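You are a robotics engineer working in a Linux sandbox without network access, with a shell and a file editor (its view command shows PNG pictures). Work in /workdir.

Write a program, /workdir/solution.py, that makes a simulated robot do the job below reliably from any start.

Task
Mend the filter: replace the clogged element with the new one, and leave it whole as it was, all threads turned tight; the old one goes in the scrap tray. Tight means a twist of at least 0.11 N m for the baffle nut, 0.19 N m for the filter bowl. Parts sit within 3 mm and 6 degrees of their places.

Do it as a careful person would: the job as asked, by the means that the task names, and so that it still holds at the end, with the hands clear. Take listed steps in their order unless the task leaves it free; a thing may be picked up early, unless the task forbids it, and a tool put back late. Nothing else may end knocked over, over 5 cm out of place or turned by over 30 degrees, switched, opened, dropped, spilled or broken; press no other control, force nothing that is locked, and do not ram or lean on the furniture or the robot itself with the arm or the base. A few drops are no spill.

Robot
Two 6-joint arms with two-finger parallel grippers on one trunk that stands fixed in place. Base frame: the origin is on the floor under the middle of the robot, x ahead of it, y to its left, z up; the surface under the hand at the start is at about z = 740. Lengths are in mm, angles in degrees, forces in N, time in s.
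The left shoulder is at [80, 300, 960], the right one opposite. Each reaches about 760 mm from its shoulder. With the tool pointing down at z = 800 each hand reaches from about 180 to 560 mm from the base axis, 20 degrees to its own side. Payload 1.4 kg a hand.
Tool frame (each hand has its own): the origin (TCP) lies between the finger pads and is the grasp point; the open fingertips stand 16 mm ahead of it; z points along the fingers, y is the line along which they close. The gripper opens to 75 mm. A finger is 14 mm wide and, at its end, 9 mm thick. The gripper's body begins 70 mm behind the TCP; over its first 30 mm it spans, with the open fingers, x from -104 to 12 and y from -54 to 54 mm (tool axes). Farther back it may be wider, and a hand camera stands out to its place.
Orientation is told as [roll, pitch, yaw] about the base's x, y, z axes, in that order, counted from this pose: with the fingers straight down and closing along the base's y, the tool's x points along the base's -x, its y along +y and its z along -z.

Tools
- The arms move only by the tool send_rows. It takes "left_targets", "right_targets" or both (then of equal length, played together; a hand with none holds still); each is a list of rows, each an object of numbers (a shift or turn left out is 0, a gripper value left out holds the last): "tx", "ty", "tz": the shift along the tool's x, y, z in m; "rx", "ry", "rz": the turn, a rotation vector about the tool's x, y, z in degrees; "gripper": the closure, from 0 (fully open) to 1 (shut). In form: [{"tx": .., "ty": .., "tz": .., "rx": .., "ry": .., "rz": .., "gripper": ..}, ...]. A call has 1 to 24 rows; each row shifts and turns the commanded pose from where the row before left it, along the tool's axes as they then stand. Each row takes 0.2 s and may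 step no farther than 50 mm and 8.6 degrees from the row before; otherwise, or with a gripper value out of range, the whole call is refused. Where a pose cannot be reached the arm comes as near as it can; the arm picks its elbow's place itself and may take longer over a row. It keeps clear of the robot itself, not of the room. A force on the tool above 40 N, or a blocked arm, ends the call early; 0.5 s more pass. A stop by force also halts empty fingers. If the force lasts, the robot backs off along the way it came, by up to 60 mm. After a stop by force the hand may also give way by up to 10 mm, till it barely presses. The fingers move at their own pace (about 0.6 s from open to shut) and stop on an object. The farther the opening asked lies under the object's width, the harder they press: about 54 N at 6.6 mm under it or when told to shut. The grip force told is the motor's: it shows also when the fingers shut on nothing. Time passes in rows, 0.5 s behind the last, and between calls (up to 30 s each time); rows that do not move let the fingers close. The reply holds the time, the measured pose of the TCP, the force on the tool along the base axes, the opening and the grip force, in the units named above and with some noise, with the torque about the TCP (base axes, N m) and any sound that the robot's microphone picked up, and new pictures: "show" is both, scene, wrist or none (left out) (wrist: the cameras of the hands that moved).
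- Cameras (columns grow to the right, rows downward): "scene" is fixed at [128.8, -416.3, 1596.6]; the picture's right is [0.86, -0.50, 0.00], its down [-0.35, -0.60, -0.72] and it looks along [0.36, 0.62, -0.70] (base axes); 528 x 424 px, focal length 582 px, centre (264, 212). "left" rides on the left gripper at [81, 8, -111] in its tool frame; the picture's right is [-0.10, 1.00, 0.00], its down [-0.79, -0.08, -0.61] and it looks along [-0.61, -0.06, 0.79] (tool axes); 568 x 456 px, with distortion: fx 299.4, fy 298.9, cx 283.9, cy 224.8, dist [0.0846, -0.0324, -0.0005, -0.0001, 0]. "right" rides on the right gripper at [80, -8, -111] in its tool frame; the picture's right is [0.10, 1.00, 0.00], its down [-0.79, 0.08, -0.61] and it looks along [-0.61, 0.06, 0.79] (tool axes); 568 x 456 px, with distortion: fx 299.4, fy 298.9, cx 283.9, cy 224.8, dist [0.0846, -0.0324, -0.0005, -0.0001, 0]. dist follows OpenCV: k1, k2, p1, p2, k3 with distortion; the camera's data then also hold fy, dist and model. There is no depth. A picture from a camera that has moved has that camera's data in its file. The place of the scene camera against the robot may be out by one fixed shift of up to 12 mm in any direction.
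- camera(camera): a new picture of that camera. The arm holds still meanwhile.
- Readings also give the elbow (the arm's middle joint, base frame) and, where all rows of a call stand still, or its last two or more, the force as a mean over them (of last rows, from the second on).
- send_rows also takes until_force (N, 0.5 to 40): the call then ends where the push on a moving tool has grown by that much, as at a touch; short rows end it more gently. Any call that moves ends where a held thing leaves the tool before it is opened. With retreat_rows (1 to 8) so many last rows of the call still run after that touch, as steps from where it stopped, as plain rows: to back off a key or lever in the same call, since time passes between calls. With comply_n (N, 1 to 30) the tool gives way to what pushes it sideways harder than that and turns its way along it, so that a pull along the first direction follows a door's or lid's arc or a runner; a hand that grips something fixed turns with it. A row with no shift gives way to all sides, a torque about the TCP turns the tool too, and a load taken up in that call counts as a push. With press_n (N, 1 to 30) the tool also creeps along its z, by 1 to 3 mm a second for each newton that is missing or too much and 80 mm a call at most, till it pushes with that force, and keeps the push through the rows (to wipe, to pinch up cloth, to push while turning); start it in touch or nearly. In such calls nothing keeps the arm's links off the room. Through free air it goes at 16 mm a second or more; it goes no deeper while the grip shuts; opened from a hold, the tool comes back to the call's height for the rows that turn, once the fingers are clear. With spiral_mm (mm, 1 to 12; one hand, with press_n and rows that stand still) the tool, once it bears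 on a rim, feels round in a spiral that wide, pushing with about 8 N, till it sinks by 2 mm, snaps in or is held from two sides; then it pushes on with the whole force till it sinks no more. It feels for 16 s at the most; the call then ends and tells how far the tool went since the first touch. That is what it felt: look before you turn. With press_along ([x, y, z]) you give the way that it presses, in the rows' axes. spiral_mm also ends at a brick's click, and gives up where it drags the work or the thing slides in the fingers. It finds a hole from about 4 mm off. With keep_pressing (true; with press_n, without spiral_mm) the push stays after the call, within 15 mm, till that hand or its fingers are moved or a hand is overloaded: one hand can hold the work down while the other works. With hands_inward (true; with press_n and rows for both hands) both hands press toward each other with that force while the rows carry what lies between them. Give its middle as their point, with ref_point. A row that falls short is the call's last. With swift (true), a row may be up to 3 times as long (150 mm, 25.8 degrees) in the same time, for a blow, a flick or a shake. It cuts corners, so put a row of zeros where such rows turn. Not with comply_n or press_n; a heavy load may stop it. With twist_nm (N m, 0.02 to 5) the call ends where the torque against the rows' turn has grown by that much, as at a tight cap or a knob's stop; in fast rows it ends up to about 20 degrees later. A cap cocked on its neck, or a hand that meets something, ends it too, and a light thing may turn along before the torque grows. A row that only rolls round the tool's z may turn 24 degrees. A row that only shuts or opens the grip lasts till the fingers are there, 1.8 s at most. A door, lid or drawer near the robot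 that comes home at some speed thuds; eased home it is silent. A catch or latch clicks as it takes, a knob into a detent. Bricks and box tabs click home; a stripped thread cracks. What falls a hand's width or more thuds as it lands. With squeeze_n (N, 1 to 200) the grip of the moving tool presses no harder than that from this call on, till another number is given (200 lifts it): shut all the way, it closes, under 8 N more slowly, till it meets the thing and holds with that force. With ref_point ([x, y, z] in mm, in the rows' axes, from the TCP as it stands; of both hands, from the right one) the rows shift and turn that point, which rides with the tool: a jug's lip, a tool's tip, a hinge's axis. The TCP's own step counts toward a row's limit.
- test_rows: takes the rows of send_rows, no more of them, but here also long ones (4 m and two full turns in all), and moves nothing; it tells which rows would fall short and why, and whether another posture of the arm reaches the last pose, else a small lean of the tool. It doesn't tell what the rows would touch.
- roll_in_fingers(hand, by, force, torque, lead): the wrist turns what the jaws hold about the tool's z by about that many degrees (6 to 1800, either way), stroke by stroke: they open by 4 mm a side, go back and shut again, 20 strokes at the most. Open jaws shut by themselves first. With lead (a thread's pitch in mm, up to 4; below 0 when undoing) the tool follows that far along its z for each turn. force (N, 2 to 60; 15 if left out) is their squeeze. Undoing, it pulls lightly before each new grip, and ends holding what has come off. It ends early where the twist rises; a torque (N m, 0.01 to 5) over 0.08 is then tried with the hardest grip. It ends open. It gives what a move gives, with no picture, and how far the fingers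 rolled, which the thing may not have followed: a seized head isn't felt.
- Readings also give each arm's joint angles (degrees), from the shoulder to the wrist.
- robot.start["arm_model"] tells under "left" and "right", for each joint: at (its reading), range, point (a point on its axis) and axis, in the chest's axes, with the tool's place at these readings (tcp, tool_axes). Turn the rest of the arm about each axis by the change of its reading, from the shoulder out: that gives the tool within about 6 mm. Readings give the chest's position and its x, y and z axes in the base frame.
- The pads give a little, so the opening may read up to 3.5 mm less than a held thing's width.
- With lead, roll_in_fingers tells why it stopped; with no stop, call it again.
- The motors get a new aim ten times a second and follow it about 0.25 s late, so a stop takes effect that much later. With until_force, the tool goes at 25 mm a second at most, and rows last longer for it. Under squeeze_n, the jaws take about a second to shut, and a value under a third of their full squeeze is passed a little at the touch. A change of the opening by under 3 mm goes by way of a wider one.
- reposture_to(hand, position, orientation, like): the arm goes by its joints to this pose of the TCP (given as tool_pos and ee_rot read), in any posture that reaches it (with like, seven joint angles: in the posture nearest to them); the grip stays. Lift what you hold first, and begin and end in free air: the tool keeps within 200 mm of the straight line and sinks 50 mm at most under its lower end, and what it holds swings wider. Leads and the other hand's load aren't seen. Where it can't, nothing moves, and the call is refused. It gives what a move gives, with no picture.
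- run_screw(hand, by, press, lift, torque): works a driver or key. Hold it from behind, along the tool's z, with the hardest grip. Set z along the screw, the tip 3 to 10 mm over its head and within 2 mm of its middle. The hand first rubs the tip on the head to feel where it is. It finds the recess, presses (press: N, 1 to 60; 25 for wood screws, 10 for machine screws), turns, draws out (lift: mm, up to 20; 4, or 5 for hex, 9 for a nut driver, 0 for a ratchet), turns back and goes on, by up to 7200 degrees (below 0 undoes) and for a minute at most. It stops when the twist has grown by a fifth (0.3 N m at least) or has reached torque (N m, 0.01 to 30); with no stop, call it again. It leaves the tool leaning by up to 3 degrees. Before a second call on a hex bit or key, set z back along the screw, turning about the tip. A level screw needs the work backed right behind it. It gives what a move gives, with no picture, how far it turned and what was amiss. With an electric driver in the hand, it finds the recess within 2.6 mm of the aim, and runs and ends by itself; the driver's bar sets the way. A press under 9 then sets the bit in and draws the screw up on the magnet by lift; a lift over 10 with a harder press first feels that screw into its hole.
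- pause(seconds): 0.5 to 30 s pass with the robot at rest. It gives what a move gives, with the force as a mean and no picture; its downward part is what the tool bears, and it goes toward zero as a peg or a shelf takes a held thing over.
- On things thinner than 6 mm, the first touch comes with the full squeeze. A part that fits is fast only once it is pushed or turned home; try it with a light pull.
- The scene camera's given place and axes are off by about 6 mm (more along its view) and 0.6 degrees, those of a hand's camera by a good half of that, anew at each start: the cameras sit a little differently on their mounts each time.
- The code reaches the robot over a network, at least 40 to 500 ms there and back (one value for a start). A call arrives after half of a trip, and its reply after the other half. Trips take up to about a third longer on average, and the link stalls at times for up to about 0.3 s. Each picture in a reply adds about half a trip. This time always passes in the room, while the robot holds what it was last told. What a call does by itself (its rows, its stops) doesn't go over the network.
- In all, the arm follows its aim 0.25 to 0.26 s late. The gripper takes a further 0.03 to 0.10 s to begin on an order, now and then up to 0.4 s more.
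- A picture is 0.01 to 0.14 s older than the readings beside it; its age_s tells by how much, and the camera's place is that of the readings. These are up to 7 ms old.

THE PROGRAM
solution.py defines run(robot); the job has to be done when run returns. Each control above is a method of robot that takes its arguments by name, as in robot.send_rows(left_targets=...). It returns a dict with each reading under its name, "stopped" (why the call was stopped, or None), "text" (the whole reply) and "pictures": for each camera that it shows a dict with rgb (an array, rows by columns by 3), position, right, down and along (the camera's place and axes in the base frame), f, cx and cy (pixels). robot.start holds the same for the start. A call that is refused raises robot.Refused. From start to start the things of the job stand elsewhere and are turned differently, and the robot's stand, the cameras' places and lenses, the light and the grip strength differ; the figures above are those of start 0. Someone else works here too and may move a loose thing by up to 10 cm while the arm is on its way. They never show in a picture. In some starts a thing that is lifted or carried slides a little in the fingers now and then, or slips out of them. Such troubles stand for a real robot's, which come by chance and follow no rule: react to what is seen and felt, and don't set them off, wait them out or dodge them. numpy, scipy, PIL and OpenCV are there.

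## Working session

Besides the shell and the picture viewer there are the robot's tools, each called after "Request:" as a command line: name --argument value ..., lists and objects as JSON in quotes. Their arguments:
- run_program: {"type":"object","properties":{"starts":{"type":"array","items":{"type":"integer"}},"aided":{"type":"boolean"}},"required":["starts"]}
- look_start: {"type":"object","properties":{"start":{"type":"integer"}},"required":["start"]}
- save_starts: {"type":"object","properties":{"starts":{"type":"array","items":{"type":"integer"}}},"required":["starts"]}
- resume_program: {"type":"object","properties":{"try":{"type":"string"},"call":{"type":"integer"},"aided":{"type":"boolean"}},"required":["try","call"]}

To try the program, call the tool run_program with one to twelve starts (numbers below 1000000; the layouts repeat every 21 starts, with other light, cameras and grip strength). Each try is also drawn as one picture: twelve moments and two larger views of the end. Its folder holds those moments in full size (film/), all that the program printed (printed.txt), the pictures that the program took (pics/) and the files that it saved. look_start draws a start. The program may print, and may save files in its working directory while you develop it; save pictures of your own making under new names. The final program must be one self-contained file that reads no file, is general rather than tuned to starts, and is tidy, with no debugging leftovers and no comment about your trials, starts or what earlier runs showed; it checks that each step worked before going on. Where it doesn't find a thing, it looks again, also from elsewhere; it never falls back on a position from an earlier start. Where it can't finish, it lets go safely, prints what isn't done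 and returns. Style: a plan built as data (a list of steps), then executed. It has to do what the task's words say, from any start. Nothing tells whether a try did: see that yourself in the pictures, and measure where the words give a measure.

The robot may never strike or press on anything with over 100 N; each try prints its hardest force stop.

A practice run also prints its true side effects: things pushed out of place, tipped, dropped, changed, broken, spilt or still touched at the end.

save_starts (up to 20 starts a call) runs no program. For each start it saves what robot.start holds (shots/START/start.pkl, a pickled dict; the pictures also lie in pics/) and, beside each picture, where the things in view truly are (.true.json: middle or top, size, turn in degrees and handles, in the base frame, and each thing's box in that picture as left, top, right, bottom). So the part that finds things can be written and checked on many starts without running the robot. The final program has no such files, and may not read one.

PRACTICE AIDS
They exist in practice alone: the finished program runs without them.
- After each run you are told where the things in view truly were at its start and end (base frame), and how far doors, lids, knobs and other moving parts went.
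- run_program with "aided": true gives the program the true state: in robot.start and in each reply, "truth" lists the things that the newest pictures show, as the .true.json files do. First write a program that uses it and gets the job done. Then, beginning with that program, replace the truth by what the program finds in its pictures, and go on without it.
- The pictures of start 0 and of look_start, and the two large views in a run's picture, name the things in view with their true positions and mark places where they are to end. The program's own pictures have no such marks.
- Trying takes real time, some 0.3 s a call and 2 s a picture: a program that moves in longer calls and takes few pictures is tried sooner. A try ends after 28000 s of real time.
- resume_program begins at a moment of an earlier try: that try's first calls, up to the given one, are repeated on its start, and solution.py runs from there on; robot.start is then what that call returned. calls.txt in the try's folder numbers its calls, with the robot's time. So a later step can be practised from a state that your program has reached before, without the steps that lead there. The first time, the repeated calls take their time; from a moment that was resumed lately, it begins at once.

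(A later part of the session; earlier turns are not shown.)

View /workdir/dev/z.png

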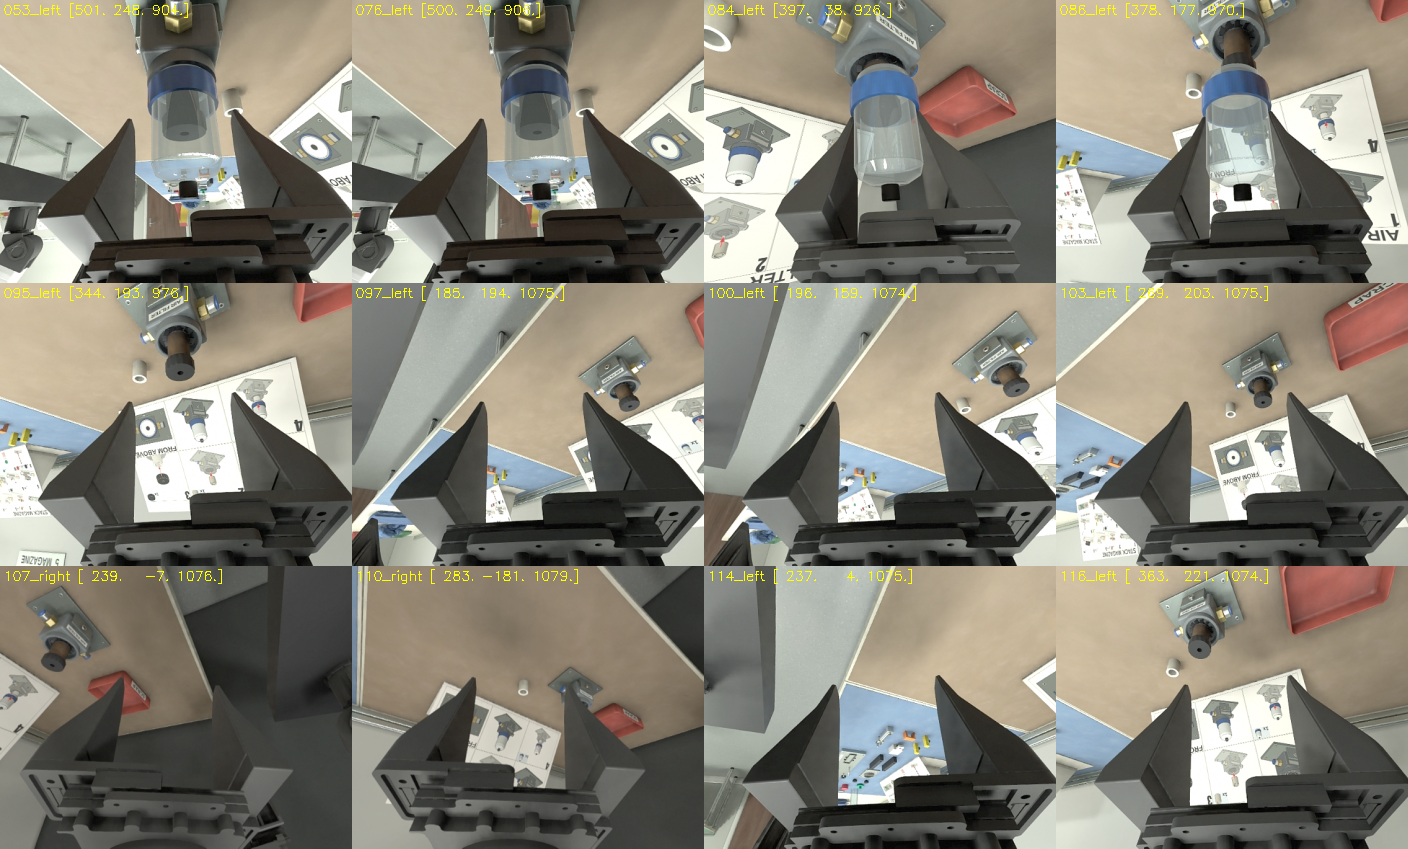

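```bash
cd /workdir; grep -l "left the tool\|slipped out" runs/*/printed.txt | while read f; do echo "== $f"; grep "left the tool\|slipped out" $f | cut -c1-170; done; ls runs | wc -l; cat parts/p4_bench.py
```

```text
== runs/026_start11/printed.txt
Trouble at 'scrap the clogged element': the left arm stopped: stopped in row 12 (left hand): the held thing left the tool; the commanded pose is now the measured one.
== runs/028_start15/printed.txt
Trouble at 'unscrew the baffle nut': the left arm stopped: stopped in row 6 (left hand): the held thing left the tool; the commanded pose is now the measured one.
Trouble at 'let go safely': the left arm stopped: stopped in row 12 (left hand): the held thing left the tool; the commanded pose is now the measured one.
== runs/030_start18/printed.txt
Trouble at 'let go safely': the left arm stopped: stopped in row 5 (left hand): the held thing left the tool; the commanded pose is now the measured one.
== runs/030_start2/printed.txt
Trouble at 'drop clogged element 0': the left arm stopped: stopped in row 8 (left hand): the held thing left the tool; the commanded pose is now the measured one.
Trouble at 'drop clogged element 1': the left arm stopped: stopped in row 9 (left hand): the held thing left the tool; the commanded pose is now the measured one.
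== runs/030_start7/printed.txt
Trouble at 'drop new element 0': the left arm stopped: stopped in row 9 (left hand): the held thing left the tool; the commanded pose is now the measured one.
== runs/034_start36/printed.txt
Trouble at 'fit the new element': the left arm stopped: stopped in row 8 (left hand): the held thing left the tool; the commanded pose is now the measured one.
== runs/036_start112/printed.txt
Trouble at 'fit the new element': the right arm stopped: stopped in row 9 (right hand): the held thing left the tool; the commanded pose is now the measured one.
== runs/037_start64/printed.txt
Trouble at 'get element': the left arm stopped: stopped in row 15 (left hand): the held thing left the tool; the commanded pose is now the measured one.
== runs/037_start66/printed.txt
Trouble at 'get element': the left arm stopped: stopped in row 9 (left hand): the held thing left the tool; the commanded pose is now the measured one.
== runs/037_start67/printed.txt
Trouble at 'drop new element 1': the left arm stopped: stopped in row 9 (left hand): the held thing left the tool; the commanded pose is now the measured one.
== runs/037_start68/printed.txt
Trouble at 'crowd': the left arm stopped: stopped in row 8 (left hand): the held thing left the tool; the commanded pose is now the measured one.
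== runs/037_start69/printed.txt
Trouble at 'get element': the left arm stopped: stopped in row 19 (left hand): the held thing left the tool; the commanded pose is now the measured one.
== runs/037_start74/printed.txt
Trouble at 'drop bowl 0': the left arm stopped: stopped in row 5 (left hand): the held thing left the tool; the commanded pose is now the measured one.
Trouble at 'drop bowl 3': the left arm stopped: stopped in row 8 (left hand): the held thing left the tool; the commanded pose is now the measured one.
== runs/038_start65/printed.txt
Trouble at 'get': the left arm stopped: stopped in row 5 (left hand): the held thing left the tool; the commanded pose is now the measured one.
== runs/039_start63/printed.txt
Trouble at 'far': the left arm stopped: stopped in row 8 (left hand): the held thing left the tool; the commanded pose is now the measured one.
== runs/039_start65/printed.txt
Trouble at 'off bowl': the left arm stopped: stopped in row 12 (left hand): the held thing left the tool; the commanded pose is now the measured one.
== runs/039_start66/printed.txt
Trouble at 'aside': the left arm stopped: stopped in row 6 (left hand): the held thing left the tool; the commanded pose is now the measured one.
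== runs/039_start68/printed.txt
Trouble at 'drop bowl 1': the left arm stopped: stopped in row 8 (left hand): the held thing left the tool; the commanded pose is now the measured one.
== runs/041_start117/printed.txt
Trouble at 'fit the new element': the left arm stopped: stopped in row 10 (left hand): the held thing left the tool; the commanded pose is now the measured one.
== runs/045_start151/printed.txt
Trouble at 'unscrew the bowl': the left arm stopped: stopped in row 11 (left hand): the held thing left the tool; the commanded pose is now the measured one.
186


# ------------------------------------------------------------------ the bench

def disc(centre, radius):
    """Points that cover a level disc."""
    return np.array([centre + r * level(a) for r in np.linspace(3, radius, 5) for a in range(0, 360, 20)])


def shows_only(shot, surface, points):
    """Whether the picture shows nothing but this surface at the points."""
    marked, seen = shot.marks(points, shot.surfaces[surface])
    return marked.sum() >= 0.9 * seen.sum()


def spot_filter(shot):
    """The whole filter's pose, if the picture shows it; a lean in the picture is the camera's own."""
    for spot in likely_spots(shot, seated_bowl_outline, 2):
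        bowl = fit_near(shot, seated_bowl_outline, frame(spot), [8, 8, 1, 1, 1, 0.01], 6)
        if bowl.share > 0.8 and bowl.count > 35:
            spot = np.r_[bowl.pose[:2, 3], TABLE]
            yaws = heading(spot - shot.pose[:3, 3]) + np.arange(-90, 91, 10)
            fits = [fit_near(shot, whole_outline, frame(spot, turn(yaw * UP)), [5, 5, 4, 2, 2, 6], 0) for yaw in yaws]
            best = max(fits, key=lambda fit: fit.merit)
            if best.share > 0.75 and best.count > 70:
                eye = shot.pose[:3, 3]
                upright = frame(eye, turn(np.degrees(np.cross(best.pose[:3, 2], UP)))) @ frame(-eye) @ best.pose
                return frame(np.r_[upright[:2, 3], TABLE], turn(heading(upright[:3, 0]) * UP))
    return None


def resting(shot, part, pose, expected=True):
    """The fit of a part that the picture shows at rest near the pose, or None.

    Where it is expected, either a clear outline or bare ground round it will do; elsewhere it takes both.
    """
    posture = frame(rotation=pose[:3, :3])
    spread = [8, 8, 4, 2, 2, 0.01] if is_upright(pose) else [8, 8, 4, 4, 4, 15]
    fit = fit_near(shot, part.outline_at(posture), frame(pose[:3, 3]), spread, 30)
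    fit.pose = frame(fit.pose[:3, 3], turn(fit.x[5] * UP)) @ posture
    signs = fit.share > 0.75 and fit.count > 26, shot.bare_round(part.spot_under(fit.pose), part.room(pose))
    return fit if fit.share > 0.6 and fit.count > 24 and (any if expected else all)(signs) else None


def looks_like(shot, part, pose):
    """Whether what the picture shows at the pose has the part's tone near its foot and is no table near its top."""
    foot, top = (apply(pose, drum(0.4 * part.radius, z * part.height, (z + 0.2) * part.height)) for z in (0.2, 0.6))
    light, red, _ = np.median(shot.sample(shot.project(apply(inv(shot.pose), foot))[None])[0], 0)
    table = np.median(shot.channels[shot.surfaces["table"]], 0)
    tone = light / table[0], red / (light + 1) - table[1] / table[0]
    return (all(low < value < high for value, (low, high) in zip(tone, part.tone))
            and shot.marks(top, shot.surfaces["table"])[0].mean() < 0.35)


class Bench:
    """A map of the table from above: where it is bare, and what stands on it."""

    CELL = 5.0
    TRAY = np.array([140.0, 110.0, 35.0])
    CHEST_FRONT, CHEST_TOP = 163.0, 128.0  # the plate that carries the arms

    def __init__(self):
        ticks = np.arange(0, 900, self.CELL), np.arange(-650, 650, self.CELL), [TABLE]
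        self.cells = np.stack(np.meshgrid(*ticks, indexing="ij"), -1)[:, :, 0]
        self.bare = np.zeros(self.cells.shape[:2], bool)
        self.paper = np.zeros_like(self.bare)
        self.filter = self.tray = None
        self.fitted = [CLOGGED, NUT, BOWL]
        self.scrapped = []
        self.spots = {}

    def mark(self, part, fitted):
        self.fitted = [other for other in self.fitted if other is not part] + [part] * fitted

    def add(self, shot):
        self.bare |= shot.marks(self.cells, shot.surfaces["table"])[0]
        behind = apply(inv(self.filter), self.cells)[..., 0] > 40
        self.paper |= behind & shot.marks(self.cells, shot.surfaces["paper"])[0]

    def bare_ground(self):
        """The bare cells, less the specks that only look like table."""
        return cv2.morphologyEx(self.bare.astype(np.uint8), cv2.MORPH_OPEN, np.ones((5, 5))) > 0

    def leaflet(self):
        """The cells that the leaflet covers or hides: paper with its drawings filled in, less thin strips."""
        joined = self.depth(self.depth(~self.paper | self.bare) < 70) > 65
        covered = joined & ~self.bare_ground()
        return self.depth(self.depth(covered) < 25) < 30

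    def spot_part(self, shot, part, fallen=False):
        """The part's pose, if the picture shows it standing or, where it may have fallen, lying."""
        open_ground = self.depth(self.heights(part) < 40) > 8

        def candidates(posture, count):
            def allowed(spots):
                return self.value_at(open_ground, spots) & shot.bare_round(spots, part.room(posture))

            for spot in likely_spots(shot, part.outline_at(posture), count, allowed):
                away = frame(spot, turn(heading(spot - shot.pose[:3, 3]) * UP))
                fit = resting(shot, part, away @ posture, expected=False)
                if fit and looks_like(shot, part, fit.pose) and self.value_at(open_ground, part.spot_under(fit.pose)):
                    yield fit

        fits = list(candidates(np.eye(4), 4))
        if fallen and not any(fit.share > 0.9 for fit in fits):
            for yaw in range(0, 180 if part.reversible else 360, 30):
                fits += candidates(part.lying(yaw), 2)
        return max(fits, key=lambda fit: fit.merit).pose if fits else None

    def update(self, shot):
        """Follows the parts on the table that have been moved."""
        for part, spot in self.spots.items():
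            fit = resting(shot, part, frame(spot))
            pose = self.spot_part(shot, part) if fit is None else fit.pose if fit.share > 0.8 else None
            if pose is not None and apart(pose[:3, 3], spot) < 130:
                self.spots[part] = pose[:3, 3]

    def crowder(self, part):
        """A tall part that stands so close to this one that a hand coming down would brush it, or None."""
        tall = (other for other in self.spots if other.height > part.height + 40)
        return next((other for other in tall if apart(self.spots[other], self.spots[part]) < 92), None)

    def spot_tray(self, shot):
        """The tray's pose, if the picture shows all of it: where both its foot and its rim look red."""
        red = shot.surfaces["tray"]
        layers = [shot.marks(self.cells + height * UP, red)[0] for height in (0, self.TRAY[2])]
        joined = cv2.dilate((layers[0] & layers[1]).astype(np.uint8), np.ones((3, 3)), iterations=4)
        count, labels = cv2.connectedComponents(joined)
        for label in range(1, count):
            points = self.cells[layers[0] & layers[1] & (labels == label)][:, :2]
            centre, size, yaw = cv2.minAreaRect(points.astype(np.float32))
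            if size[0] < size[1]:
                size, yaw = size[::-1], yaw + 90
            note_text(f"tray? {centre} {size} {yaw} {len(points)}")
            if np.abs(size - self.TRAY[:2]).max() < 16 and len(points) > 200:
                return frame([*centre, TABLE], turn(yaw * UP))
        return None

    def in_tray(self, points, margin=0):
        return (np.abs(apply(inv(self.tray), points)[..., :2]) < self.TRAY[:2] / 2 + margin).all(-1)

    def round_filter(self, half_x, half_y):
        return (np.abs(apply(inv(self.filter), self.cells)[..., :2]) < [half_x, half_y]).all(-1)

    def value_at(self, grid, points):
        index = np.round((points - self.cells[0, 0])[..., :2] / self.CELL).astype(int)
        return grid[tuple(index.clip(0, np.array(grid.shape) - 1).T)]

    def depth(self, mask):
        """How far each cell lies inside the mask."""
        return cv2.distanceTransform(mask.astype(np.uint8), cv2.DIST_L2, 5) * self.CELL

    def heights(self, but=None):
        """The height of what stands on each cell; the leaflet rises steeply from its edge."""
        heights = self.leaflet() * np.minimum(4 * self.depth(~self.bare_ground()), 280)
        stack = max([104] + [part.seat + part.height for part in self.fitted])
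        things = [(self.cells[..., 0] < self.CHEST_FRONT, self.CHEST_TOP),
                  (self.round_filter(40, 60), 6), (self.round_filter(36, 52), 45), (self.round_filter(29, 29), 68),
                  (apart(self.cells, self.filter[:3, 3]) < (27 if BOWL in self.fitted else 17), stack)]
        things += [(apart(self.cells, spot) < part.radius + 2, part.height)
                   for part, spot in self.spots.items() if part is not but]
        if self.tray is not None:
            things.append((self.in_tray(self.cells, 3) & ~self.in_tray(self.cells, -4), self.TRAY[2]))
        for mask, height in things:
            heights = np.maximum(heights, mask * height)
        return heights

    def clearance(self, heights, poses, width):
        """The least gap left round the hand at these poses, and round its camera's line to the last one."""
        target, hand, balls = poses[-1][:3, 3], hand_balls(width), []
        for pose in poses:
            sight = np.linspace(apply(pose, CAMERA), target, 12)[2:-2]
            balls += [np.c_[apply(pose, hand[:, :3]), hand[:, 3]], np.c_[sight, np.full(len(sight), 4)]]
        balls = np.concatenate(balls)
        near = (heights > 0) & (apart(self.cells, target) < 260)
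        above = np.maximum(balls[:, 2:3] - TABLE - heights[near], 0)
        gaps = np.hypot(apart(balls[:, None, :3], self.cells[near]), above).min(1, initial=1e3)
        gaps = np.where(balls[:, 3] > 25, np.minimum(gaps, balls[:, 2] - TABLE - 5), gaps)
        return (gaps - balls[:, 3]).min()

    def free_spots(self, part, shoulder):
        """Bare places to set a part down, first those that are roomy and near both the filter and the shoulder."""
        room = self.depth(self.bare & (self.heights(part) == 0) & ~self.in_tray(self.cells)) - part.radius
        away = apart(self.cells, self.filter[:3, 3])
        others = [apart(self.cells, spot) for other, spot in self.spots.items() if other is not part]
        merit = np.minimum(room, 55) + 0.4 * np.min(others + [0 * room + 150], 0)
        merit -= 0.15 * away + 0.2 * np.abs(apart(self.cells, shoulder) - 400)
        merit -= np.maximum(self.CHEST_FRONT + 190 - self.cells[..., 0], 0)
        merit[(room < 20) | (away < 100 + 0.75 * part.height) | (away > 300)] = -np.inf
        spots = []
        while merit.max() > -np.inf and len(spots) < 40:
            spots.append(self.cells[np.unravel_index(merit.argmax(), merit.shape)])
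            merit[apart(self.cells, spots[-1]) < 30] = -np.inf
        return spots
```

```bash
cd /workdir; cat parts/p3_models.py; cat parts/dbg.py; cat dev/whole.py dev/mk.sh dev/drop.py
```

```text
# ------------------------------------------------------------------ the things

TILT = 30.0  # lean of the fingers; it keeps the hand's body over the filter
HEAD = [block(29, 29, 5, 57), block(34, 21, 5, 36), block(10, 50, 24, 44)]


def filter_outline(eye, cover=()):
    """The filter's plate, label and socket, less what solids cover; the origin is on the table under its axis."""
    plate = []
    for side, depth, half in ((0, 40, 60), (180, 40, 60), (90, 60, 40), (270, 60, 40)):
        out, along = level(side), level(side + 90) * (half - 2)
        if eye @ out > depth + 0.15 * eye[2]:
            plate.append(line(out * depth - along, out * depth + along, out, RED + 0.3 * LIGHT, int(half * 0.4)))
        else:
            top = out * depth + 4.8 * UP
            plate.append(line(top - along, top + along, out, RED, int(half * 0.4)))
    layers = [(np.concatenate(plate), HEAD + [drum(27, 55, 68), drum(17, 60, 112), *cover]),
              (arc(23.2, 67.4, heading(eye), 115, (1, 0), LIGHT, 30), [drum(13, 64, 96), *cover])]
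    if -eye[0] - 28 > 0.3 * norm(eye - [-28, 0, 46]):
        label = [line((-28.4, -19, z), (-28.4, 19, z), s * UP, -LIGHT, 10) for z, s in ((41.1, -1), (51.7, 1))]
        label += [line((-28.4, s * 21.4, 42.5), (-28.4, s * 21.4, 50), (0, s, 0), -LIGHT, 4) for s in (-1, 1)]
        layers.append((np.concatenate(label), []))
    return layers


def knob_edges(eye):
    front = heading(eye)
    return np.concatenate([flanks(eye, 5.75, 84, 90.5, LIGHT, 3), arc(5.75, 82.3, front, 50, (0, -1), LIGHT, 3),
                           arc(5.75, 91.7, front + 180, 50, (0, 1), LIGHT, 3)])


def bowl_outline(eye):
    """The bowl's blue ring and black knob; the origin is at its open end."""
    front = heading(eye)
    ring = [arc(26.15, 9.9, front, 70, (0, -1), -BLUE, 16), arc(23.7, 27.65, front, 70, (0, 1), -BLUE, 16),
            flanks(eye, 26.25, 12, 26, -BLUE, 6)]
    return [(np.concatenate(ring + [knob_edges(eye)]), [])]


def fallen_bowl_outline(eye):
    """The ring and the glass of a bowl that lies, and its knob if that shows."""
    front = heading(eye)
    edges = [arc(23.7 if out * (eye[2] - z) > 0 else 26.15, z, front, 60, (0, out), 0.5 * LIGHT - BLUE, 14)
             for z, out in ((9.9, -1), (27.65, 1))]
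    edges += [flanks(eye, 26.15, 12, 26, ANY, 5), flanks(eye, 23.15, 36, 68, ANY, 6)]
    return [(np.concatenate(edges + [knob_edges(eye)] * int(eye[2] > 40)), [])]


def seated_bowl_outline(eye):
    return placed(bowl_outline, frame(BOWL.seat * UP))(eye)


def capped_outline(eye):
    """The filter with the bowl anywhere on its thread."""
    return filter_outline(eye, [drum(27, 55, 156)]) + [(flanks(eye, 26.15, 75, 85, -BLUE, 6), [])]


def whole_outline(eye):
    return filter_outline(eye, [drum(27, 55, 142)]) + seated_bowl_outline(eye)


def shaded(eye):
    """Close to the camera a thing lies in the hand's shadow, and may be lighter or darker than its background."""
    return norm(eye) < 200


def nut_outline(eye):
    front, mix = heading(eye), ANY if shaded(eye) else LIGHT
    ends = [arc(15.3, z, front + 180 * (out * (eye[2] - z) > 0), 80, (1, out), mix, 20)
            for z, out in ((0, -1), (12.8, 1))]
    return [(np.concatenate(ends + [flanks(eye, 15.9, 2, 11, mix, 4)]), [])]


def tube_outline(near, far, wall, bore=True):
    """An element's outline: its wall, and the near and far rim and the bore of an end that shows."""
    def outline(eye):
        front, mixes = heading(eye), [ANY] * 3 if shaded(eye) else [near, far, wall]
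        edges = [flanks(eye, 12.57, 3, 29, mixes[2], 6)]
        for z, out in ((0, -1), (32, 1)):
            if out * (eye[2] - z) > 0.15 * norm(eye):
                edges += [arc(12.57, z, front, 80, (1, 0), mixes[0], 11),
                          arc(12.57, z, front + 180, 100, (1, 0), mixes[1], 13)]
                edges += [arc(8.4, z, front, 180, (1, 0), LIGHT, 8 if shaded(eye) else 16)] * bore
            else:
                edges.append(arc(12.57, z, front, 75, (1, out), mixes[2], 12))
        return [(np.concatenate(edges), [])]
    return outline


@dataclass(frozen=True)
class Thread:
    entry: float  # height of the part's foot where the thread begins
    pitch: float
    torque: float  # what it is tightened to, well above what the task asks


@dataclass(frozen=True)
class Part:
    name: str
    outline: Callable
    fallen_outline: Callable
    tone: tuple  # ranges of its lightness and its redness, against the table's
    radius: float
    height: float
    width: float  # between the fingers
    hold: float  # height of the grasp point over the foot
    squeeze: float
    seat: float  # height of the foot when it sits on the filter
    slack: float  # how much too high it may look once it has dropped in
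    stages: tuple  # heights of the foot at which it is centred on its way down onto the filter
    thread: Thread = None
    reversible: bool = True  # its two ends are alike

    @property
    def opening(self):
        return min(self.width + 29, 75)

    @property
    def solid(self):
        return drum(self.radius + 1, 0, self.height)

    def outline_at(self, pose):
        return placed(self.outline if is_upright(pose) else self.fallen_outline, pose)

    def lying(self, yaw):
        """The part's pose when it lies on its side over the origin, with its top toward the heading yaw."""
        return frame(self.radius * UP - self.height / 2 * level(yaw), turn(yaw * UP) @ turn([0, 90, 0]))

    def room(self, pose):
        """The radius of a circle on the table that stays clear of the part."""
        return apart(apply(pose, self.solid), self.spot_under(pose)).max() + 6

    def spot_under(self, pose):
        """The point of the surface under the part's middle."""
        solid = apply(pose, drum(self.radius, 0, self.height))
        return np.r_[solid[:, :2].mean(0), solid[:, 2].min()]

    def grasp(self, foot, yaw, tilt=TILT):
        """The tool's pose for gripping the part; its axis then runs through the fingers' tips."""
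        return tool_at(foot + self.hold * UP - 0.1 * tilt * level(yaw), yaw, tilt)


BOWL = Part("bowl", bowl_outline, fallen_bowl_outline, tone=((0.2, 3), (-2, 0)),
            radius=26.3, height=92, width=46.3, hold=49, squeeze=28, seat=58, slack=1.6, stages=(116, 84, 70),
            thread=Thread(entry=64, pitch=2, torque=0.45), reversible=False)
NUT = Part("baffle nut", nut_outline, nut_outline, tone=((0.1, 0.72), (-0.3, -0.05)),
           radius=15.9, height=12.7, width=31, hold=19.5, squeeze=25, seat=95.7, slack=1.1, stages=(112, 105),
           thread=Thread(entry=101.7, pitch=1, torque=0.3))
ELEMENT = Part("new element", tube_outline(-LIGHT, WARM - LIGHT, WARM), tube_outline(ANY, ANY, -LIGHT, bore=False),
               tone=((0.55, 4), (-0.3, 0.04)),
               radius=12.5, height=32, width=25, hold=27, squeeze=14, seat=63.7, slack=0.9, stages=(110, 80, 70))
CLOGGED = replace(ELEMENT, name="clogged element", outline=tube_outline(ANY, ANY, LIGHT),
                  fallen_outline=tube_outline(ANY, LIGHT, LIGHT, bore=False), tone=((0.15, 0.85), (0.04, 0.43)))


import pickle, os
np.set_printoptions(precision=2, suppress=True, linewidth=220)
LOG = []
SHOTS = []
QUIET = [False]
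_print = print


def print(*a, **k):
    if __name__ == "<run_path>":
        with open("debug.txt", "a") as f:
            _print(*a, file=f)
        if not str(a[0]).startswith(("Trouble", "Not done", "The ", "FAILED")):
            return
    _print(*a, **k)


def note(arm, reply):
    h = arm.side
    r = {k: v for k, v in reply.items() if k not in ("pictures", "arm_model")}
    LOG.append(dict(side=h, q=arm.q.copy(), aim=arm.aim_q.copy(), pose=arm.pose, reply=r, error=arm.error.copy()))
    extra = [x for x in reply["text"].split("\n") if not x.startswith(("left_", "right_", "time", "chest", "left joints", "right joints"))]
    if not QUIET[0] or extra or reply["stopped"]:
        print(f"  {arm.robot.count} t={reply['time']:.1f} {h[0]} p={arm.pose[:3, 3]} lead={arm.aim_q - arm.q} F={reply[h + '_force']} T={reply[h + '_ft_torque']} w={arm.width} g={reply[h + '_grasp_force']}", reply["stopped"] or "", extra or "")


def note_shot(arm, shot):
    shot.index = len(SHOTS)
    with open("shots.bin", "ab") as f:
        pickle.dump((cv2.imencode(".png", shot.rgb)[1], cv2.imencode(".png", shot.hidden)[1]), f)
    SHOTS.append(dict(side=arm.side, shot=dict(vars(shot), surfaces=None, channels=None, rgb=None, hidden=None), q=arm.q.copy(), width=arm.width, mount=arm.mount, told=arm.forward(arm.q)[0], pose=arm.pose, time=arm.reply["time"], truth=getattr(arm.robot, "last_truth", None), fits=[]))


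def note_fit(name, fit):
    if fit.share > .5 or name != "near": print(f"  fit#{getattr(fit.shot, 'index', -1)} {name} x={fit.x} share={fit.share:.2f} n={fit.count} merit={fit.merit:.2f}")
    if hasattr(fit.shot, "index"):
        SHOTS[fit.shot.index]["fits"].append((name, fit.view(fit.x), getattr(fit, "debug", None), fit.share))


class Spy:
    def __init__(self, robot):
        self.robot, self.start, self.Refused = robot, robot.start, robot.Refused
        self.last_truth = robot.start.get("truth")
        self.count = 0

    def __getattr__(self, name):
        def call(**kw):
            r = getattr(self.robot, name)(**kw)
            self.count += 1
            if "truth" in r:
                self.last_truth = r["truth"]
            return r
        return call


def truth(robot, name):
    for t in robot.last_truth or []:
        if t["name"] == name and "centre" in t:
            return t


def show_truth(robot, *names):
    for n in names:
        t = truth(robot, n)
        if t:
            print("  TRUTH", n, t["centre"], "yaw", t["yaw"], "tilt", t["tilt"], t["foot_top_z"])


def dump(**more):
    pickle.dump(dict(log=LOG, shots=SHOTS, **more), open("log.pkl", "wb"))


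def checkpoint(name, robot, state):
    class P(pickle.Pickler):
        def persistent_id(self, o):
            if o is robot: return ("robot", "")
            if isinstance(o, Part): return ("global", next(k for k in ("BOWL", "NUT", "CLOGGED", "ELEMENT") if globals()[k] is o))
            if isinstance(o, type) and o.__name__ in CLASSES: return ("global", o.__name__)
    with open(f"cp_{name}.pkl", "wb") as f:
        P(f).dump((robot.count, state))
    print(f"CHECKPOINT {name} call {robot.count}")


def resume(path, robot):
    import glob
    class U(pickle.Unpickler):
        def persistent_load(self, k):
            return robot if k[0] == "robot" else globals()[k[1]]
    count, state = U(open(glob.glob("/workdir/runs/" + path)[0], "rb")).load()
    if robot is not None:
        robot.count = count
    return state


CLASSES = ("Arm", "Job", "Bench")


def restore(path, robot):
    import glob
    robot.count, state = pickle.load(open(glob.glob("/workdir/runs/" + path)[0], "rb"))
    def build(o):
        if isinstance(o, dict) and "__class__" in o:
            new = object.__new__(globals()[o["__class__"]])
            vars(new).update({k: build(v) for k, v in o.items() if k != "__class__"}, robot=robot)
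            return new
        return {k: build(v) for k, v in o.items()} if isinstance(o, dict) else [build(v) for v in o] if isinstance(o, list) else o
    return build(state)


def note_text(text):
    print("   ", text)


def note_truth(robot):
    print("  TRUTH", *[f"{t['name']} {t['centre']} y{t['yaw']} t{t['tilt']} {t['foot_top_z']} |" for t in robot.last_truth or [] if "centre" in t and t["name"] in ("baffle nut", "filter bowl", "element", "clogged element") and t["centre"][2] > 795])


def note_action(job, step, action):
    import time
    name = f"{PLAN.index(step) if step in PLAN else 99}_{action.__name__}"
    print("=====", step.name, name, "t =", max(a.reply["time"] for a in job.arms), "wall", time.strftime("%H:%M:%S"), "cpu %.0f" % time.process_time(), "MB", __import__("resource").getrusage(0).ru_maxrss // 1024)
    checkpoint(name + (f"_{job.robot.count}" if os.path.exists(f"cp_{name}.pkl") else ""), job.robot, job)


real_run = run


def run(robot):
    try:
        real_run(Spy(robot))
    finally:
        dump()
cd /workdir; cat parts/p[1-6]*.py parts/dbg.py "$@" > solution.py; python3 -m py_compile solution.py


RNG = np.random.default_rng()
DROPPED = set()
NEAR_TRAY = []


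def dropper(key, kind):
    def drop(job, part):
        if key in DROPPED:
            return
        DROPPED.add(key)
        arm = job.holder(part)
        if arm is None: return print("The holder is missing")
        spots = job.bench.free_spots(part, arm.pivots[0])[:10]
        if NEAR_TRAY:
            b = job.bench
            spots = b.cells[b.in_tray(b.cells, 75) & ~b.in_tray(b.cells, 45) & b.bare & (apart(b.cells, job.axis) > 130) & (b.cells[..., 1] < 290) & (b.cells[..., 0] < b.tray[0, 3] - 30)]
        for _ in range(60):
            spot = spots[RNG.integers(len(spots))]
            tilt, z = {0: (RNG.choice([10, 50]), 140), 1: (-22, 45 + part.hold), 2: (72, 125)}[kind]
            pose = tool_at(spot + z * UP, arm.radial(spot) + RNG.uniform(-70, 70), tilt)
            if arm.reaches([hover(pose, 60), pose]) and job.bench.clearance(job.bench.heights(part), [hover(pose, 60), pose], 60) > 10 and arm.keeps_clear([hover(pose, 60), pose]):
                job.travel(arm, pose)
                arm.load = None
                arm.jaws(75)
                arm.jaws(0)
                arm.load = part
                print(f"The drop {key} at {spot} tilt {tilt}")
                raise Trouble("dropped on purpose")
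    return drop


def report(job, part):
    arm = job.holder(part)
    print(f"The {part.name} is back in the hand: {None if arm is None else (inv(arm.grip)[:3, 3], round(tilt_of(inv(arm.grip))))}")


def drops(part, kinds):
    return [Step(f"drop {part.name} {i}", (Job.fetch, dropper((part.name, i), k), report), (part,)) for i, k in enumerate(kinds)]


def crowd(job, part):
    """Stands the bowl close beside the element."""
    if ("crowd", job.step_key) in DROPPED: return
    DROPPED.add(("crowd", job.step_key))
    arm, b = job.holder(BOWL), job.bench
    spots = [b.spots[ELEMENT] * [1, 1, 0] + TABLE * UP + RNG.uniform(52, 75) * level(a) for a in RNG.uniform(0, 360, 30)]
    spots = [s for s in spots if apart(s, job.axis) > 110 and s[0] > 300 and not b.in_tray(s, 40)]
    print("The crowding:", job.set_down(arm, spots, "table"), b.spots.get(BOWL), b.spots[ELEMENT])


def to_chest(job, part):
    if ("chest", job.step_key) in DROPPED: return
    DROPPED.add(("chest", job.step_key))
    job.empty_hands()
    pose = job.find(part)
    job.standing_grasps = lambda part, spot: [o for o in Job.standing_grasps(job, part, spot) if tilt_of(o[2]) < -20]
    try:
        job.pick_up(part, pose)
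    finally:
        del job.standing_grasps
    arm = job.holder(part)
    spots = [np.array([x, RNG.uniform(-130, -85), TABLE]) for x in np.arange(RNG.uniform(195, 235), 260, 5)]
    print("The chest spot:", job.set_down(arm, spots, "table"), job.bench.spots.get(part))


def to_far(job, part):
    if ("far", job.step_key) in DROPPED: return
    DROPPED.add(("far", job.step_key))
    job.empty_hands()
    pose = job.find(part)
    job.standing_grasps = lambda part, spot: [o for o in Job.standing_grasps(job, part, spot) if tilt_of(o[2]) > 45]
    try:
        job.pick_up(part, pose)
    finally:
        del job.standing_grasps
    arm = job.holder(part)
    spots = [np.array([x, RNG.uniform(-30, 20), TABLE]) for x in np.arange(655, 600, -5)]
    print("The far spot:", job.set_down(arm, spots, "table"), job.bench.spots.get(part))


def key(k):
    def set_key(job, part): job.step_key = k
    return set_key


def aside(part):
    return [Step("aside", (Job.set_aside,), (part,))]


def off(part):
    return [Step("off " + part.name, (Job.take_off,), (part,))]


def run(robot):
    import zlib
    el = [t for t in robot.start["truth"] if t["name"] == "element" and "centre" in t]
    mode = min(MODES, key=lambda m: norm(np.array(m[:2]) - el[0]["centre"][:2]))[2] if el else "c"
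    plans = dict(e=drops(ELEMENT, (1, 2, 0, 1)) + aside(ELEMENT),
                 b=off(BOWL) + drops(BOWL, (1, 2, 0, 2)) + aside(BOWL),
                 n=off(BOWL) + aside(BOWL) + off(NUT) + drops(NUT, (0, 1)) + aside(NUT) + off(CLOGGED) + drops(CLOGGED, (1, 0)) + PLAN[3:4])
    plans["c"] = off(BOWL) + sum([[Step("get bowl", (Job.fetch,), (BOWL,)), Step("crowd", (key(k), crowd), (BOWL,)), Step("get element", (Job.fetch, report, Job.set_aside), (ELEMENT,))] for k in range(3)], [])
    plans["h"] = sum([[Step("chest", (key(k), to_chest), (ELEMENT,)), Step("get element", (Job.fetch, report, Job.set_aside), (ELEMENT,))] for k in range(3)], [])
    plans["f"] = sum([[Step("far", (key(k), to_far), (ELEMENT,)), Step("get element", (Job.fetch, report, Job.set_aside), (ELEMENT,))] for k in range(2)], [])
    plans["t"] = off(BOWL) + drops(BOWL, (1, 1, 1)) + aside(BOWL)
    plans["u"] = drops(ELEMENT, (1, 1, 1, 1)) + aside(ELEMENT)
    if mode in "tu": NEAR_TRAY.append(1)
    PLAN[:] = PLAN[:1] + plans[mode]
    print("The mode is", mode)
    try:
        real_run(Spy(robot))
    finally:
        dump()


MODES = [(517, 20, "f"), (461, 63, "t"), (556, -30, "t"), (283, -1, "u"), (571, 8, "f"), (533, -249, "t"), (401, -158, "t"), (448, -176, "t"),
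         (356, 65, "b"), (369, -175, "e"), (509, -205, "n"), (319, -92, "b")]
```

```bash
cd /workdir; for f in runs/03[0-9]*/debug.txt runs/04[0-4]*/debug.txt runs/02[6-9]*/debug.txt; do if grep -q "The drop\|left the tool" $f; then echo "== $f"; grep -n "The drop\|left the tool; the c.*$\|found " $f | grep -A1 "The drop\|left the tool" | grep -v "^--" | grep -v "Trouble at" | cut -c1-170; fi; done 2>/dev/null | head -190
```

```text
== runs/030_start0/debug.txt
79:The drop ('new element', 0) at [415. 220. 740.] tilt -22
96:    found new element at [421.21 226.47 738.22] axis [0.71 0.7  0.  ]
177:The drop ('new element', 1) at [400. 195. 740.] tilt 72
190:    found new element at [394.69 186.87 736.85] axis [0.87 0.5  0.  ]
== runs/030_start10/debug.txt
119:The drop ('bowl', 1) at [440. 145. 740.] tilt 72
143:    found bowl at [398.66 138.71 736.03] axis [-1.   -0.05  0.  ]
== runs/030_start13/debug.txt
216:The drop ('baffle nut', 0) at [405. -45. 740.] tilt 50
229:    found baffle nut at [414.26 -43.48 740.15] axis [0. 0. 1.]
268:The drop ('baffle nut', 1) at [380.  35. 740.] tilt -22
281:    found baffle nut at [387.18  70.08 739.04] axis [0. 0. 1.]
358:The drop ('clogged element', 1) at [375.  45. 740.] tilt 10
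370:    found clogged element at [372.32  52.19 736.56] axis [0. 0. 1.]
== runs/030_start17/debug.txt
214:The drop ('baffle nut', 0) at [430. 280. 740.] tilt 50
227:    found baffle nut at [436.04 273.9  739.95] axis [0. 0. 1.]
264:The drop ('baffle nut', 1) at [410. 310. 740.] tilt -22
276:    found baffle nut at [390.2  329.73 739.33] axis [0. 0. 1.]
342:The drop ('clogged element', 0) at [410. 315. 740.] tilt -22
364:    found clogged element at [417.   317.31 739.69] axis [0.72 0.69 0.  ]
== runs/030_start18/debug.txt
124:The drop ('bowl', 1) at [565. 210. 740.] tilt 72
136:    found bowl at [560.35 247.63 737.42] axis [-0.23  0.97  0.  ]
226:The drop ('bowl', 2) at [505. 125. 740.] tilt 10
236:    found bowl at [483.99 122.4  740.4 ] axis [0. 0. 1.]
271:The drop ('bowl', 3) at [540. 200. 740.] tilt 72
292:    found bowl at [502.13 221.25 738.28] axis [-0.88  0.48  0.  ]
474:  283 t=600.5 l p=[418.97 111.63 910.68] lead=[ 0.48  1.28  0.19 -0.35 -0.94 -0.41] F=[-0.4, 0.7, -0.7] T=[0.0, -0.02, -0.05] w=11.9 g=0.1 stopped in row 5 (left hand
== runs/030_start2/debug.txt
221:The drop ('baffle nut', 0) at [430. 275. 740.] tilt 50
234:    found baffle nut at [454.6  298.2  736.66] axis [0. 0. 1.]
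272:The drop ('baffle nut', 1) at [380. 210. 740.] tilt -22
297:    found baffle nut at [370.41 234.5  736.25] axis [0. 0. 1.]
364:The drop ('clogged element', 0) at [410. 325. 740.] tilt -22
386:    found clogged element at [416.3  313.54 738.21] axis [-0.59  0.81  0.  ]
419:  250 t=657.5 l p=[407.1  321.72 921.4 ] lead=[   1.88  -24.05   23.66  -17.26    2.53 -144.06] F=[0.9, 0.1, 1.0] T=[0.04, -0.01, 0.01] w=5.1 g=0.0 stopped in row 8 (
438:    found clogged element at [426.37 309.44 737.44] axis [-0.46  0.89  0.  ]
520:The drop ('clogged element', 1) at [380. 295. 740.] tilt 50
541:    found clogged element at [408.39 263.7  736.21] axis [-0.65  0.76  0.  ]
624:  362 t=924.1 l p=[398.87 308.58 916.99] lead=[  48.12   27.6   -27.02   21.64   59.14 -170.39] F=[-0.9, -1.6, -0.2] T=[0.04, 0.01, 0.0] w=0.2 g=6.8 stopped in row 9 
677:    found clogged element at [413.97 362.6  738.06] axis [0.1  0.99 0.  ]
== runs/030_start4/debug.txt
123:The drop ('bowl', 0) at [415. 265. 740.] tilt -22
137:    found bowl at [428.48 229.59 739.63] axis [ 0.38 -0.93  0.  ]
== runs/030_start5/debug.txt
119:The drop ('bowl', 0) at [355. 105. 740.] tilt -22
133:    found bowl at [358.44  68.01 739.01] axis [ 0.04 -1.    0.  ]
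== runs/030_start6/debug.txt
224:The drop ('baffle nut', 0) at [540. 185. 740.] tilt 50
238:    found baffle nut at [542.32 168.97 739.23] axis [0. 0. 1.]
277:The drop ('baffle nut', 1) at [330. -10. 740.] tilt -22
291:    found baffle nut at [341.07  14.44 740.21] axis [0. 0. 1.]
368:The drop ('clogged element', 1) at [400.  60. 740.] tilt 50
383:    found clogged element at [399.86  48.34 738.69] axis [0. 0. 1.]
== runs/030_start7/debug.txt
76:The drop ('new element', 0) at [ 410. -105.  740.] tilt -22
93:    found new element at [ 417.15 -104.6   739.32] axis [-0.82  0.58  0.  ]
155:  90 t=177.4 l p=[350.44  -8.39 928.39] lead=[ -9.1  -14.4   28.35 -10.59  -0.78  -1.1 ] F=[-0.3, 0.6, 0.4] T=[0.1, 0.07, 0.04] w=0.0 g=9.3 stopped in row 9 (left han
165:    found new element at [370.24 -56.1  739.24] axis [0. 0. 1.]
221:The drop ('new element', 1) at [395.   0. 740.] tilt 72
231:    found new element at [391.03 -16.51 738.59] axis [0. 0. 1.]
278:The drop ('new element', 2) at [395. 150. 740.] tilt 50
298:    found new element at [438.85 138.99 735.12] axis [ 0.99 -0.15  0.  ]
== runs/030_start8/debug.txt
75:The drop ('new element', 0) at [445. 125. 740.] tilt -22
91:    found new element at [447.38 116.65 738.5 ] axis [-0.  1.  0.]
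165:The drop ('new element', 1) at [360.  35. 740.] tilt 72
184:    found new element at [358.92  35.87 736.07] axis [ 0.76 -0.64  0.  ]
264:The drop ('new element', 2) at [360.  35. 740.] tilt 50
274:    found new element at [361.    24.94 738.26] axis [0. 0. 1.]
308:The drop ('new element', 3) at [335.  15. 740.] tilt -22
328:    found new element at [335.37   8.57 738.23] axis [0.29 0.96 0.  ]
== runs/030_start9/debug.txt
220:The drop ('baffle nut', 0) at [345.  45. 740.] tilt 50
234:    found baffle nut at [370.51  30.6  739.33] axis [0. 0. 1.]
271:The drop ('baffle nut', 1) at [355.  20. 740.] tilt -22
285:    found baffle nut at [359.7   50.4  739.07] axis [0. 0. 1.]
357:The drop ('clogged element', 0) at [385.  90. 740.] tilt -22
384:    found clogged element at [385.55  78.88 739.97] axis [0.18 0.98 0.  ]
== runs/034_start36/debug.txt
301:  208 t=544.1 l p=[348.2  -32.04 917.4 ] lead=[-2.57  6.45 -8.35 -0.06 12.15 20.34] F=[1.3, -0.9, 0.6] T=[0.04, -0.02, 0.05] w=1.7 g=0.0 stopped in row 8 (left hand):
315:    found new element at [332.47 -29.01 738.69] axis [0. 0. 1.]
== runs/037_start64/debug.txt
107:  41 t=83.6 l p=[318.77 103.36 880.5 ] lead=[ 0.51  0.79  0.3  -1.54  0.84  0.74] F=[0.6, -0.2, -1.0] T=[-0.05, 0.0, 0.01] w=2.4 g=0.1 stopped in row 15 (left hand): 
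122:    found new element at [351.88  97.52 742.64] axis [0. 0. 1.]
== runs/037_start65/debug.txt
109:The drop ('bowl', 0) at [425. 270. 740.] tilt -22
124:    found bowl at [445.39 297.78 739.22] axis [0.58 0.82 0.  ]
== runs/037_start66/debug.txt
189:  98 t=168.7 l p=[342.59  84.66 920.01] lead=[ 2.5  -1.84 12.04 -8.05 -0.37  0.04] F=[0.5, -0.1, 0.0] T=[0.11, 0.13, 0.02] w=0.9 g=0.0 stopped in row 9 (left hand): t
206:    found new element at [447.88  58.04 734.7 ] axis [ 0.96 -0.27  0.  ]
== runs/037_start67/debug.txt
76:The drop ('new element', 0) at [410. 210. 740.] tilt -22
90:    found new element at [421.72 213.42 738.02] axis [0.81 0.58 0.  ]
205:  115 t=255.7 l p=[371.34 102.9  921.05] lead=[ -6.67  10.71  38.01 -79.68  19.48   3.67] F=[-0.6, -0.4, -1.1] T=[0.02, 0.03, 0.02] w=0.7 g=0.0 stopped in row 9 (left
215:    found new element at [390.76  66.04 739.25] axis [0. 0. 1.]
259:The drop ('new element', 2) at [375. 125. 740.] tilt 50
277:    found new element at [405.51 149.11 738.8 ] axis [0.78 0.63 0.  ]
367:The drop ('new element', 3) at [375.  95. 740.] tilt -22
385:    found new element at [379.63  90.14 738.31] axis [-0.42  0.91  0.  ]
== runs/037_start68/debug.txt
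340:  204 t=444.8 l p=[377.1  146.17 935.77] lead=[ 13.76  19.15 -15.8   13.65 -19.49 -50.34] F=[0.6, 0.3, 1.1] T=[-0.01, 0.04, -0.02] w=12.9 g=0.1 stopped in row 8 (left
352:    found bowl at [390.59 149.54 739.39] axis [0. 0. 1.]
== runs/037_start69/debug.txt
426:  261 t=525.3 l p=[371.95 135.1  925.59] lead=[-2.19  2.77  2.05 -5.13 -1.31 -1.4 ] F=[0.5, 0.2, -1.3] T=[-0.03, 0.0, -0.01] w=12.6 g=0.0 stopped in row 19 (left hand
455:    found bowl at [327.51  79.98 739.86] axis [-0.69  0.73  0.  ]
== runs/037_start70/debug.txt
116:The drop ('bowl', 0) at [415. 250. 740.] tilt -22
134:    found bowl at [430.61 225.32 739.64] axis [ 0.35 -0.94  0.  ]
== runs/037_start71/debug.txt
113:The drop ('bowl', 0) at [475. 150. 740.] tilt -22
131:    found bowl at [486.83 120.7  739.84] axis [ 0.21 -0.98  0.  ]
329:The drop ('bowl', 1) at [500. 155. 740.] tilt 72
349:    found bowl at [481.12 125.   735.57] axis [-0.69 -0.72  0.  ]
432:The drop ('bowl', 2) at [450. 140. 740.] tilt 50
443:    found bowl at [454.01 122.63 739.41] axis [0. 0. 1.]
478:The drop ('bowl', 3) at [ 355. -225.  740.] tilt 72
500:    found bowl at [ 346.78 -180.26  742.01] axis [-0.24  0.97  0.  ]
== runs/037_start72/debug.txt
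83:The drop ('new element', 0) at [340.  25. 740.] tilt -22
99:    found new element at [342.38  17.11 738.07] axis [0.12 0.99 0.  ]
206:The drop ('new element', 1) at [425. 120. 740.] tilt 72
222:    found new element at [418.1  127.97 736.75] axis [ 0.84 -0.55  0.  ]
337:The drop ('new element', 2) at [470. 165. 740.] tilt 50
347:    found new element at [481.52 164.42 738.31] axis [0. 0. 1.]
383:The drop ('new element', 3) at [425. 120. 740.] tilt -22
399:    found new element at [427.88 113.15 738.22] axis [-0.14  0.99  0.  ]
== runs/037_start73/debug.txt
222:The drop ('baffle nut', 0) at [335. -10. 740.] tilt 10
234:    found baffle nut at [337.61  -0.8  739.26] axis [0. 0. 1.]
273:The drop ('baffle nut', 1) at [335.  -5. 740.] tilt -22
286:    found baffle nut at [346.74  18.38 739.01] axis [0. 0. 1.]
363:The drop ('clogged element', 1) at [510. 180. 740.] tilt 10
378:    found clogged element at [499.49 171.17 737.93] axis [0. 0. 1.]
== runs/037_start74/debug.txt
119:The drop ('bowl', 0) at [470. 170. 740.] tilt -22
136:    found bowl at [495.58 188.56 739.64] axis [0.58 0.81 0.  ]
212:  118 t=329.2 l p=[489.   103.41 805.5 ] lead=[-0.09 -1.42 -0.42  0.38  0.4   0.01] F=[-0.2, -0.2, 0.9] T=[-0.01, 0.01, -0.04] w=16.7 g=0.1 stopped in row 5 (left han
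235:    found bowl at [488.41 102.26 738.92] axis [ 0.92 -0.38  0.  ]
364:The drop ('bowl', 1) at [495. 130. 740.] tilt 72
381:    found bowl at [470.61 110.64 737.47] axis [-0.76 -0.65  0.  ]
481:The drop ('bowl', 2) at [410. 115. 740.] tilt 10
492:    found bowl at [399.74 132.43 740.46] axis [0. 0. 1.]
529:The drop ('bowl', 3) at [460. 140. 740.] tilt 72
553:    found bowl at [448.37 176.69 738.28] axis [-0.35  0.94  0.  ]
587:  318 t=821.2 l p=[443.47 181.42 922.99] lead=[  4.21  29.4  -35.38  38.57  14.89 120.62] F=[-0.2, 0.2, -0.3] T=[0.0, 0.02, 0.03] w=15.0 g=0.1 stopped in row 8 (left 
605:    found bowl at [460.07 179.92 738.52] axis [-0.39  0.92  0.  ]
== runs/038_start65/debug.txt
28:  80 t=218.5 l p=[392.24 346.51 806.76] lead=[-0.12 -1.21 -0.79  0.4   0.4   0.01] F=[0.0, 0.7, 1.1] T=[0.01, -0.03, 0.01] w=16.4 g=1.4 stopped in row 5 (left hand): t
47:    found bowl at [396.41 344.72 738.7 ] axis [0.72 0.69 0.  ]
== runs/039_start63/debug.txt
79:  32 t=60.2 l p=[506.54   4.72 915.64] lead=[ 0.54  6.33 -1.94 -9.36 -6.22 -9.45] F=[-0.8, 1.9, -1.2] T=[-0.06, -0.02, -0.03] w=2.6 g=0.0 stopped in row 8 (left hand):
91:    found new element at [495.96  37.6  737.02] axis [-0.77  0.63  0.  ]
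== runs/039_start65/debug.txt
103:  58 t=171.8 l p=[496.45 120.68 910.8 ] lead=[-0.26 -1.31 -1.6   0.96 -0.83 -0.95] F=[0.1, 0.8, -0.2] T=[0.01, -0.02, -0.03] w=15.5 g=0.1 stopped in row 12 (left hand
143:The drop ('bowl', 0) at [420. 260. 740.] tilt -22
164:    found bowl at [443.81 233.3  740.66] axis [ 0.61 -0.79  0.  ]
287:The drop ('bowl', 1) at [415. 260. 740.] tilt -22
304:    found bowl at [430.35 238.08 739.06] axis [ 0.52 -0.85  0.  ]
415:The drop ('bowl', 2) at [410. 240. 740.] tilt -22
430:    found bowl at [433.03 223.03 739.71] axis [ 0.64 -0.77  0.  ]
== runs/039_start66/debug.txt
90:The drop ('new element', 2) at [440.  85. 740.] tilt -22
105:    found new element at [451.18  93.61 737.92] axis [0.82 0.57 0.  ]
323:  152 t=340.0 l p=[359.87  52.83 774.87] lead=[ 0.58  1.33 -1.01 -0.72 -0.    0.84] F=[-0.3, 1.0, -0.6] T=[0.0, 0.01, 0.01] w=0.3 g=0.0 stopped in row 6 (left hand): 
345:    found new element at [ 492.97 -329.35  740.59] axis [0.8 0.6 0. ]
== runs/039_start68/debug.txt
118:The drop ('bowl', 0) at [415. 235. 740.] tilt -22
134:    found bowl at [376.75  66.14 742.12] axis [ 0.98 -0.18  0.  ]
284:  166 t=436.4 l p=[395.56 149.26 934.15] lead=[  9.62  49.38 -44.61  40.27  15.64 -22.68] F=[1.2, -0.2, 0.2] T=[-0.04, -0.06, 0.0] w=12.2 g=0.0 stopped in row 8 (left
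== runs/039_start69/debug.txt
115:The drop ('bowl', 0) at [460.  85. 740.] tilt -22
133:    found bowl at [468.72  53.63 739.61] axis [-0.15 -0.99  0.  ]
== runs/039_start70/debug.txt
114:The drop ('bowl', 0) at [415. 230. 740.] tilt -22
134:    found bowl at [428.93 251.97 740.37] axis [0.96 0.28 0.  ]
210:The drop ('bowl', 1) at [405. 260. 740.] tilt -22
223:    found bowl at [416.35 231.44 739.43] axis [ 0.35 -0.94  0.  ]
427:The drop ('bowl', 2) at [425. 265. 740.] tilt -22
445:    found bowl at [393.47 187.58 740.03] axis [ 0.8 -0.6  0. ]
== runs/041_start117/debug.txt
334:  220 t=656.2 l p=[335.42 -37.61 912.86] lead=[-7.3   7.35 -9.73  0.8   4.13  6.81] F=[0.3, -2.7, -0.5] T=[0.02, -0.05, 0.06] w=1.0 g=0.1 stopped in row 10 (left hand
355:    found new element at [270.13 -69.28 739.01] axis [0. 0. 1.]
== runs/026_start11/debug.txt
257:  180 t=519.8 l p=[533.29  97.23 883.44] lead=[ 0.39  1.3  -1.77 -1.43 -0.16  0.31] F=[1.7, -0.2, -0.2] T=[0.01, 0.0, 0.03] w=6.3 g=0.0 stopped in row 12 (left hand):
== runs/028_start15/debug.txt
227:  158 t=444.3 l p=[343.62  33.89 764.58] lead=[-0.38  1.09 -1.1  -1.11 -0.66 -0.66] F=[0.4, 0.7, -0.3] T=[0.01, 0.03, -0.02] w=5.5 g=0.0 stopped in row 6 (left hand):
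1131:  880 t=1442.4 l p=[395.67  95.18 920.47] lead=[-21.85   4.83  -1.08  -2.89  -1.55  -2.14] F=[-1.1, 0.3, 0.8] T=[0.14, -0.03, 0.04] w=13.3 g=0.0 stopped in row 12 (l
```

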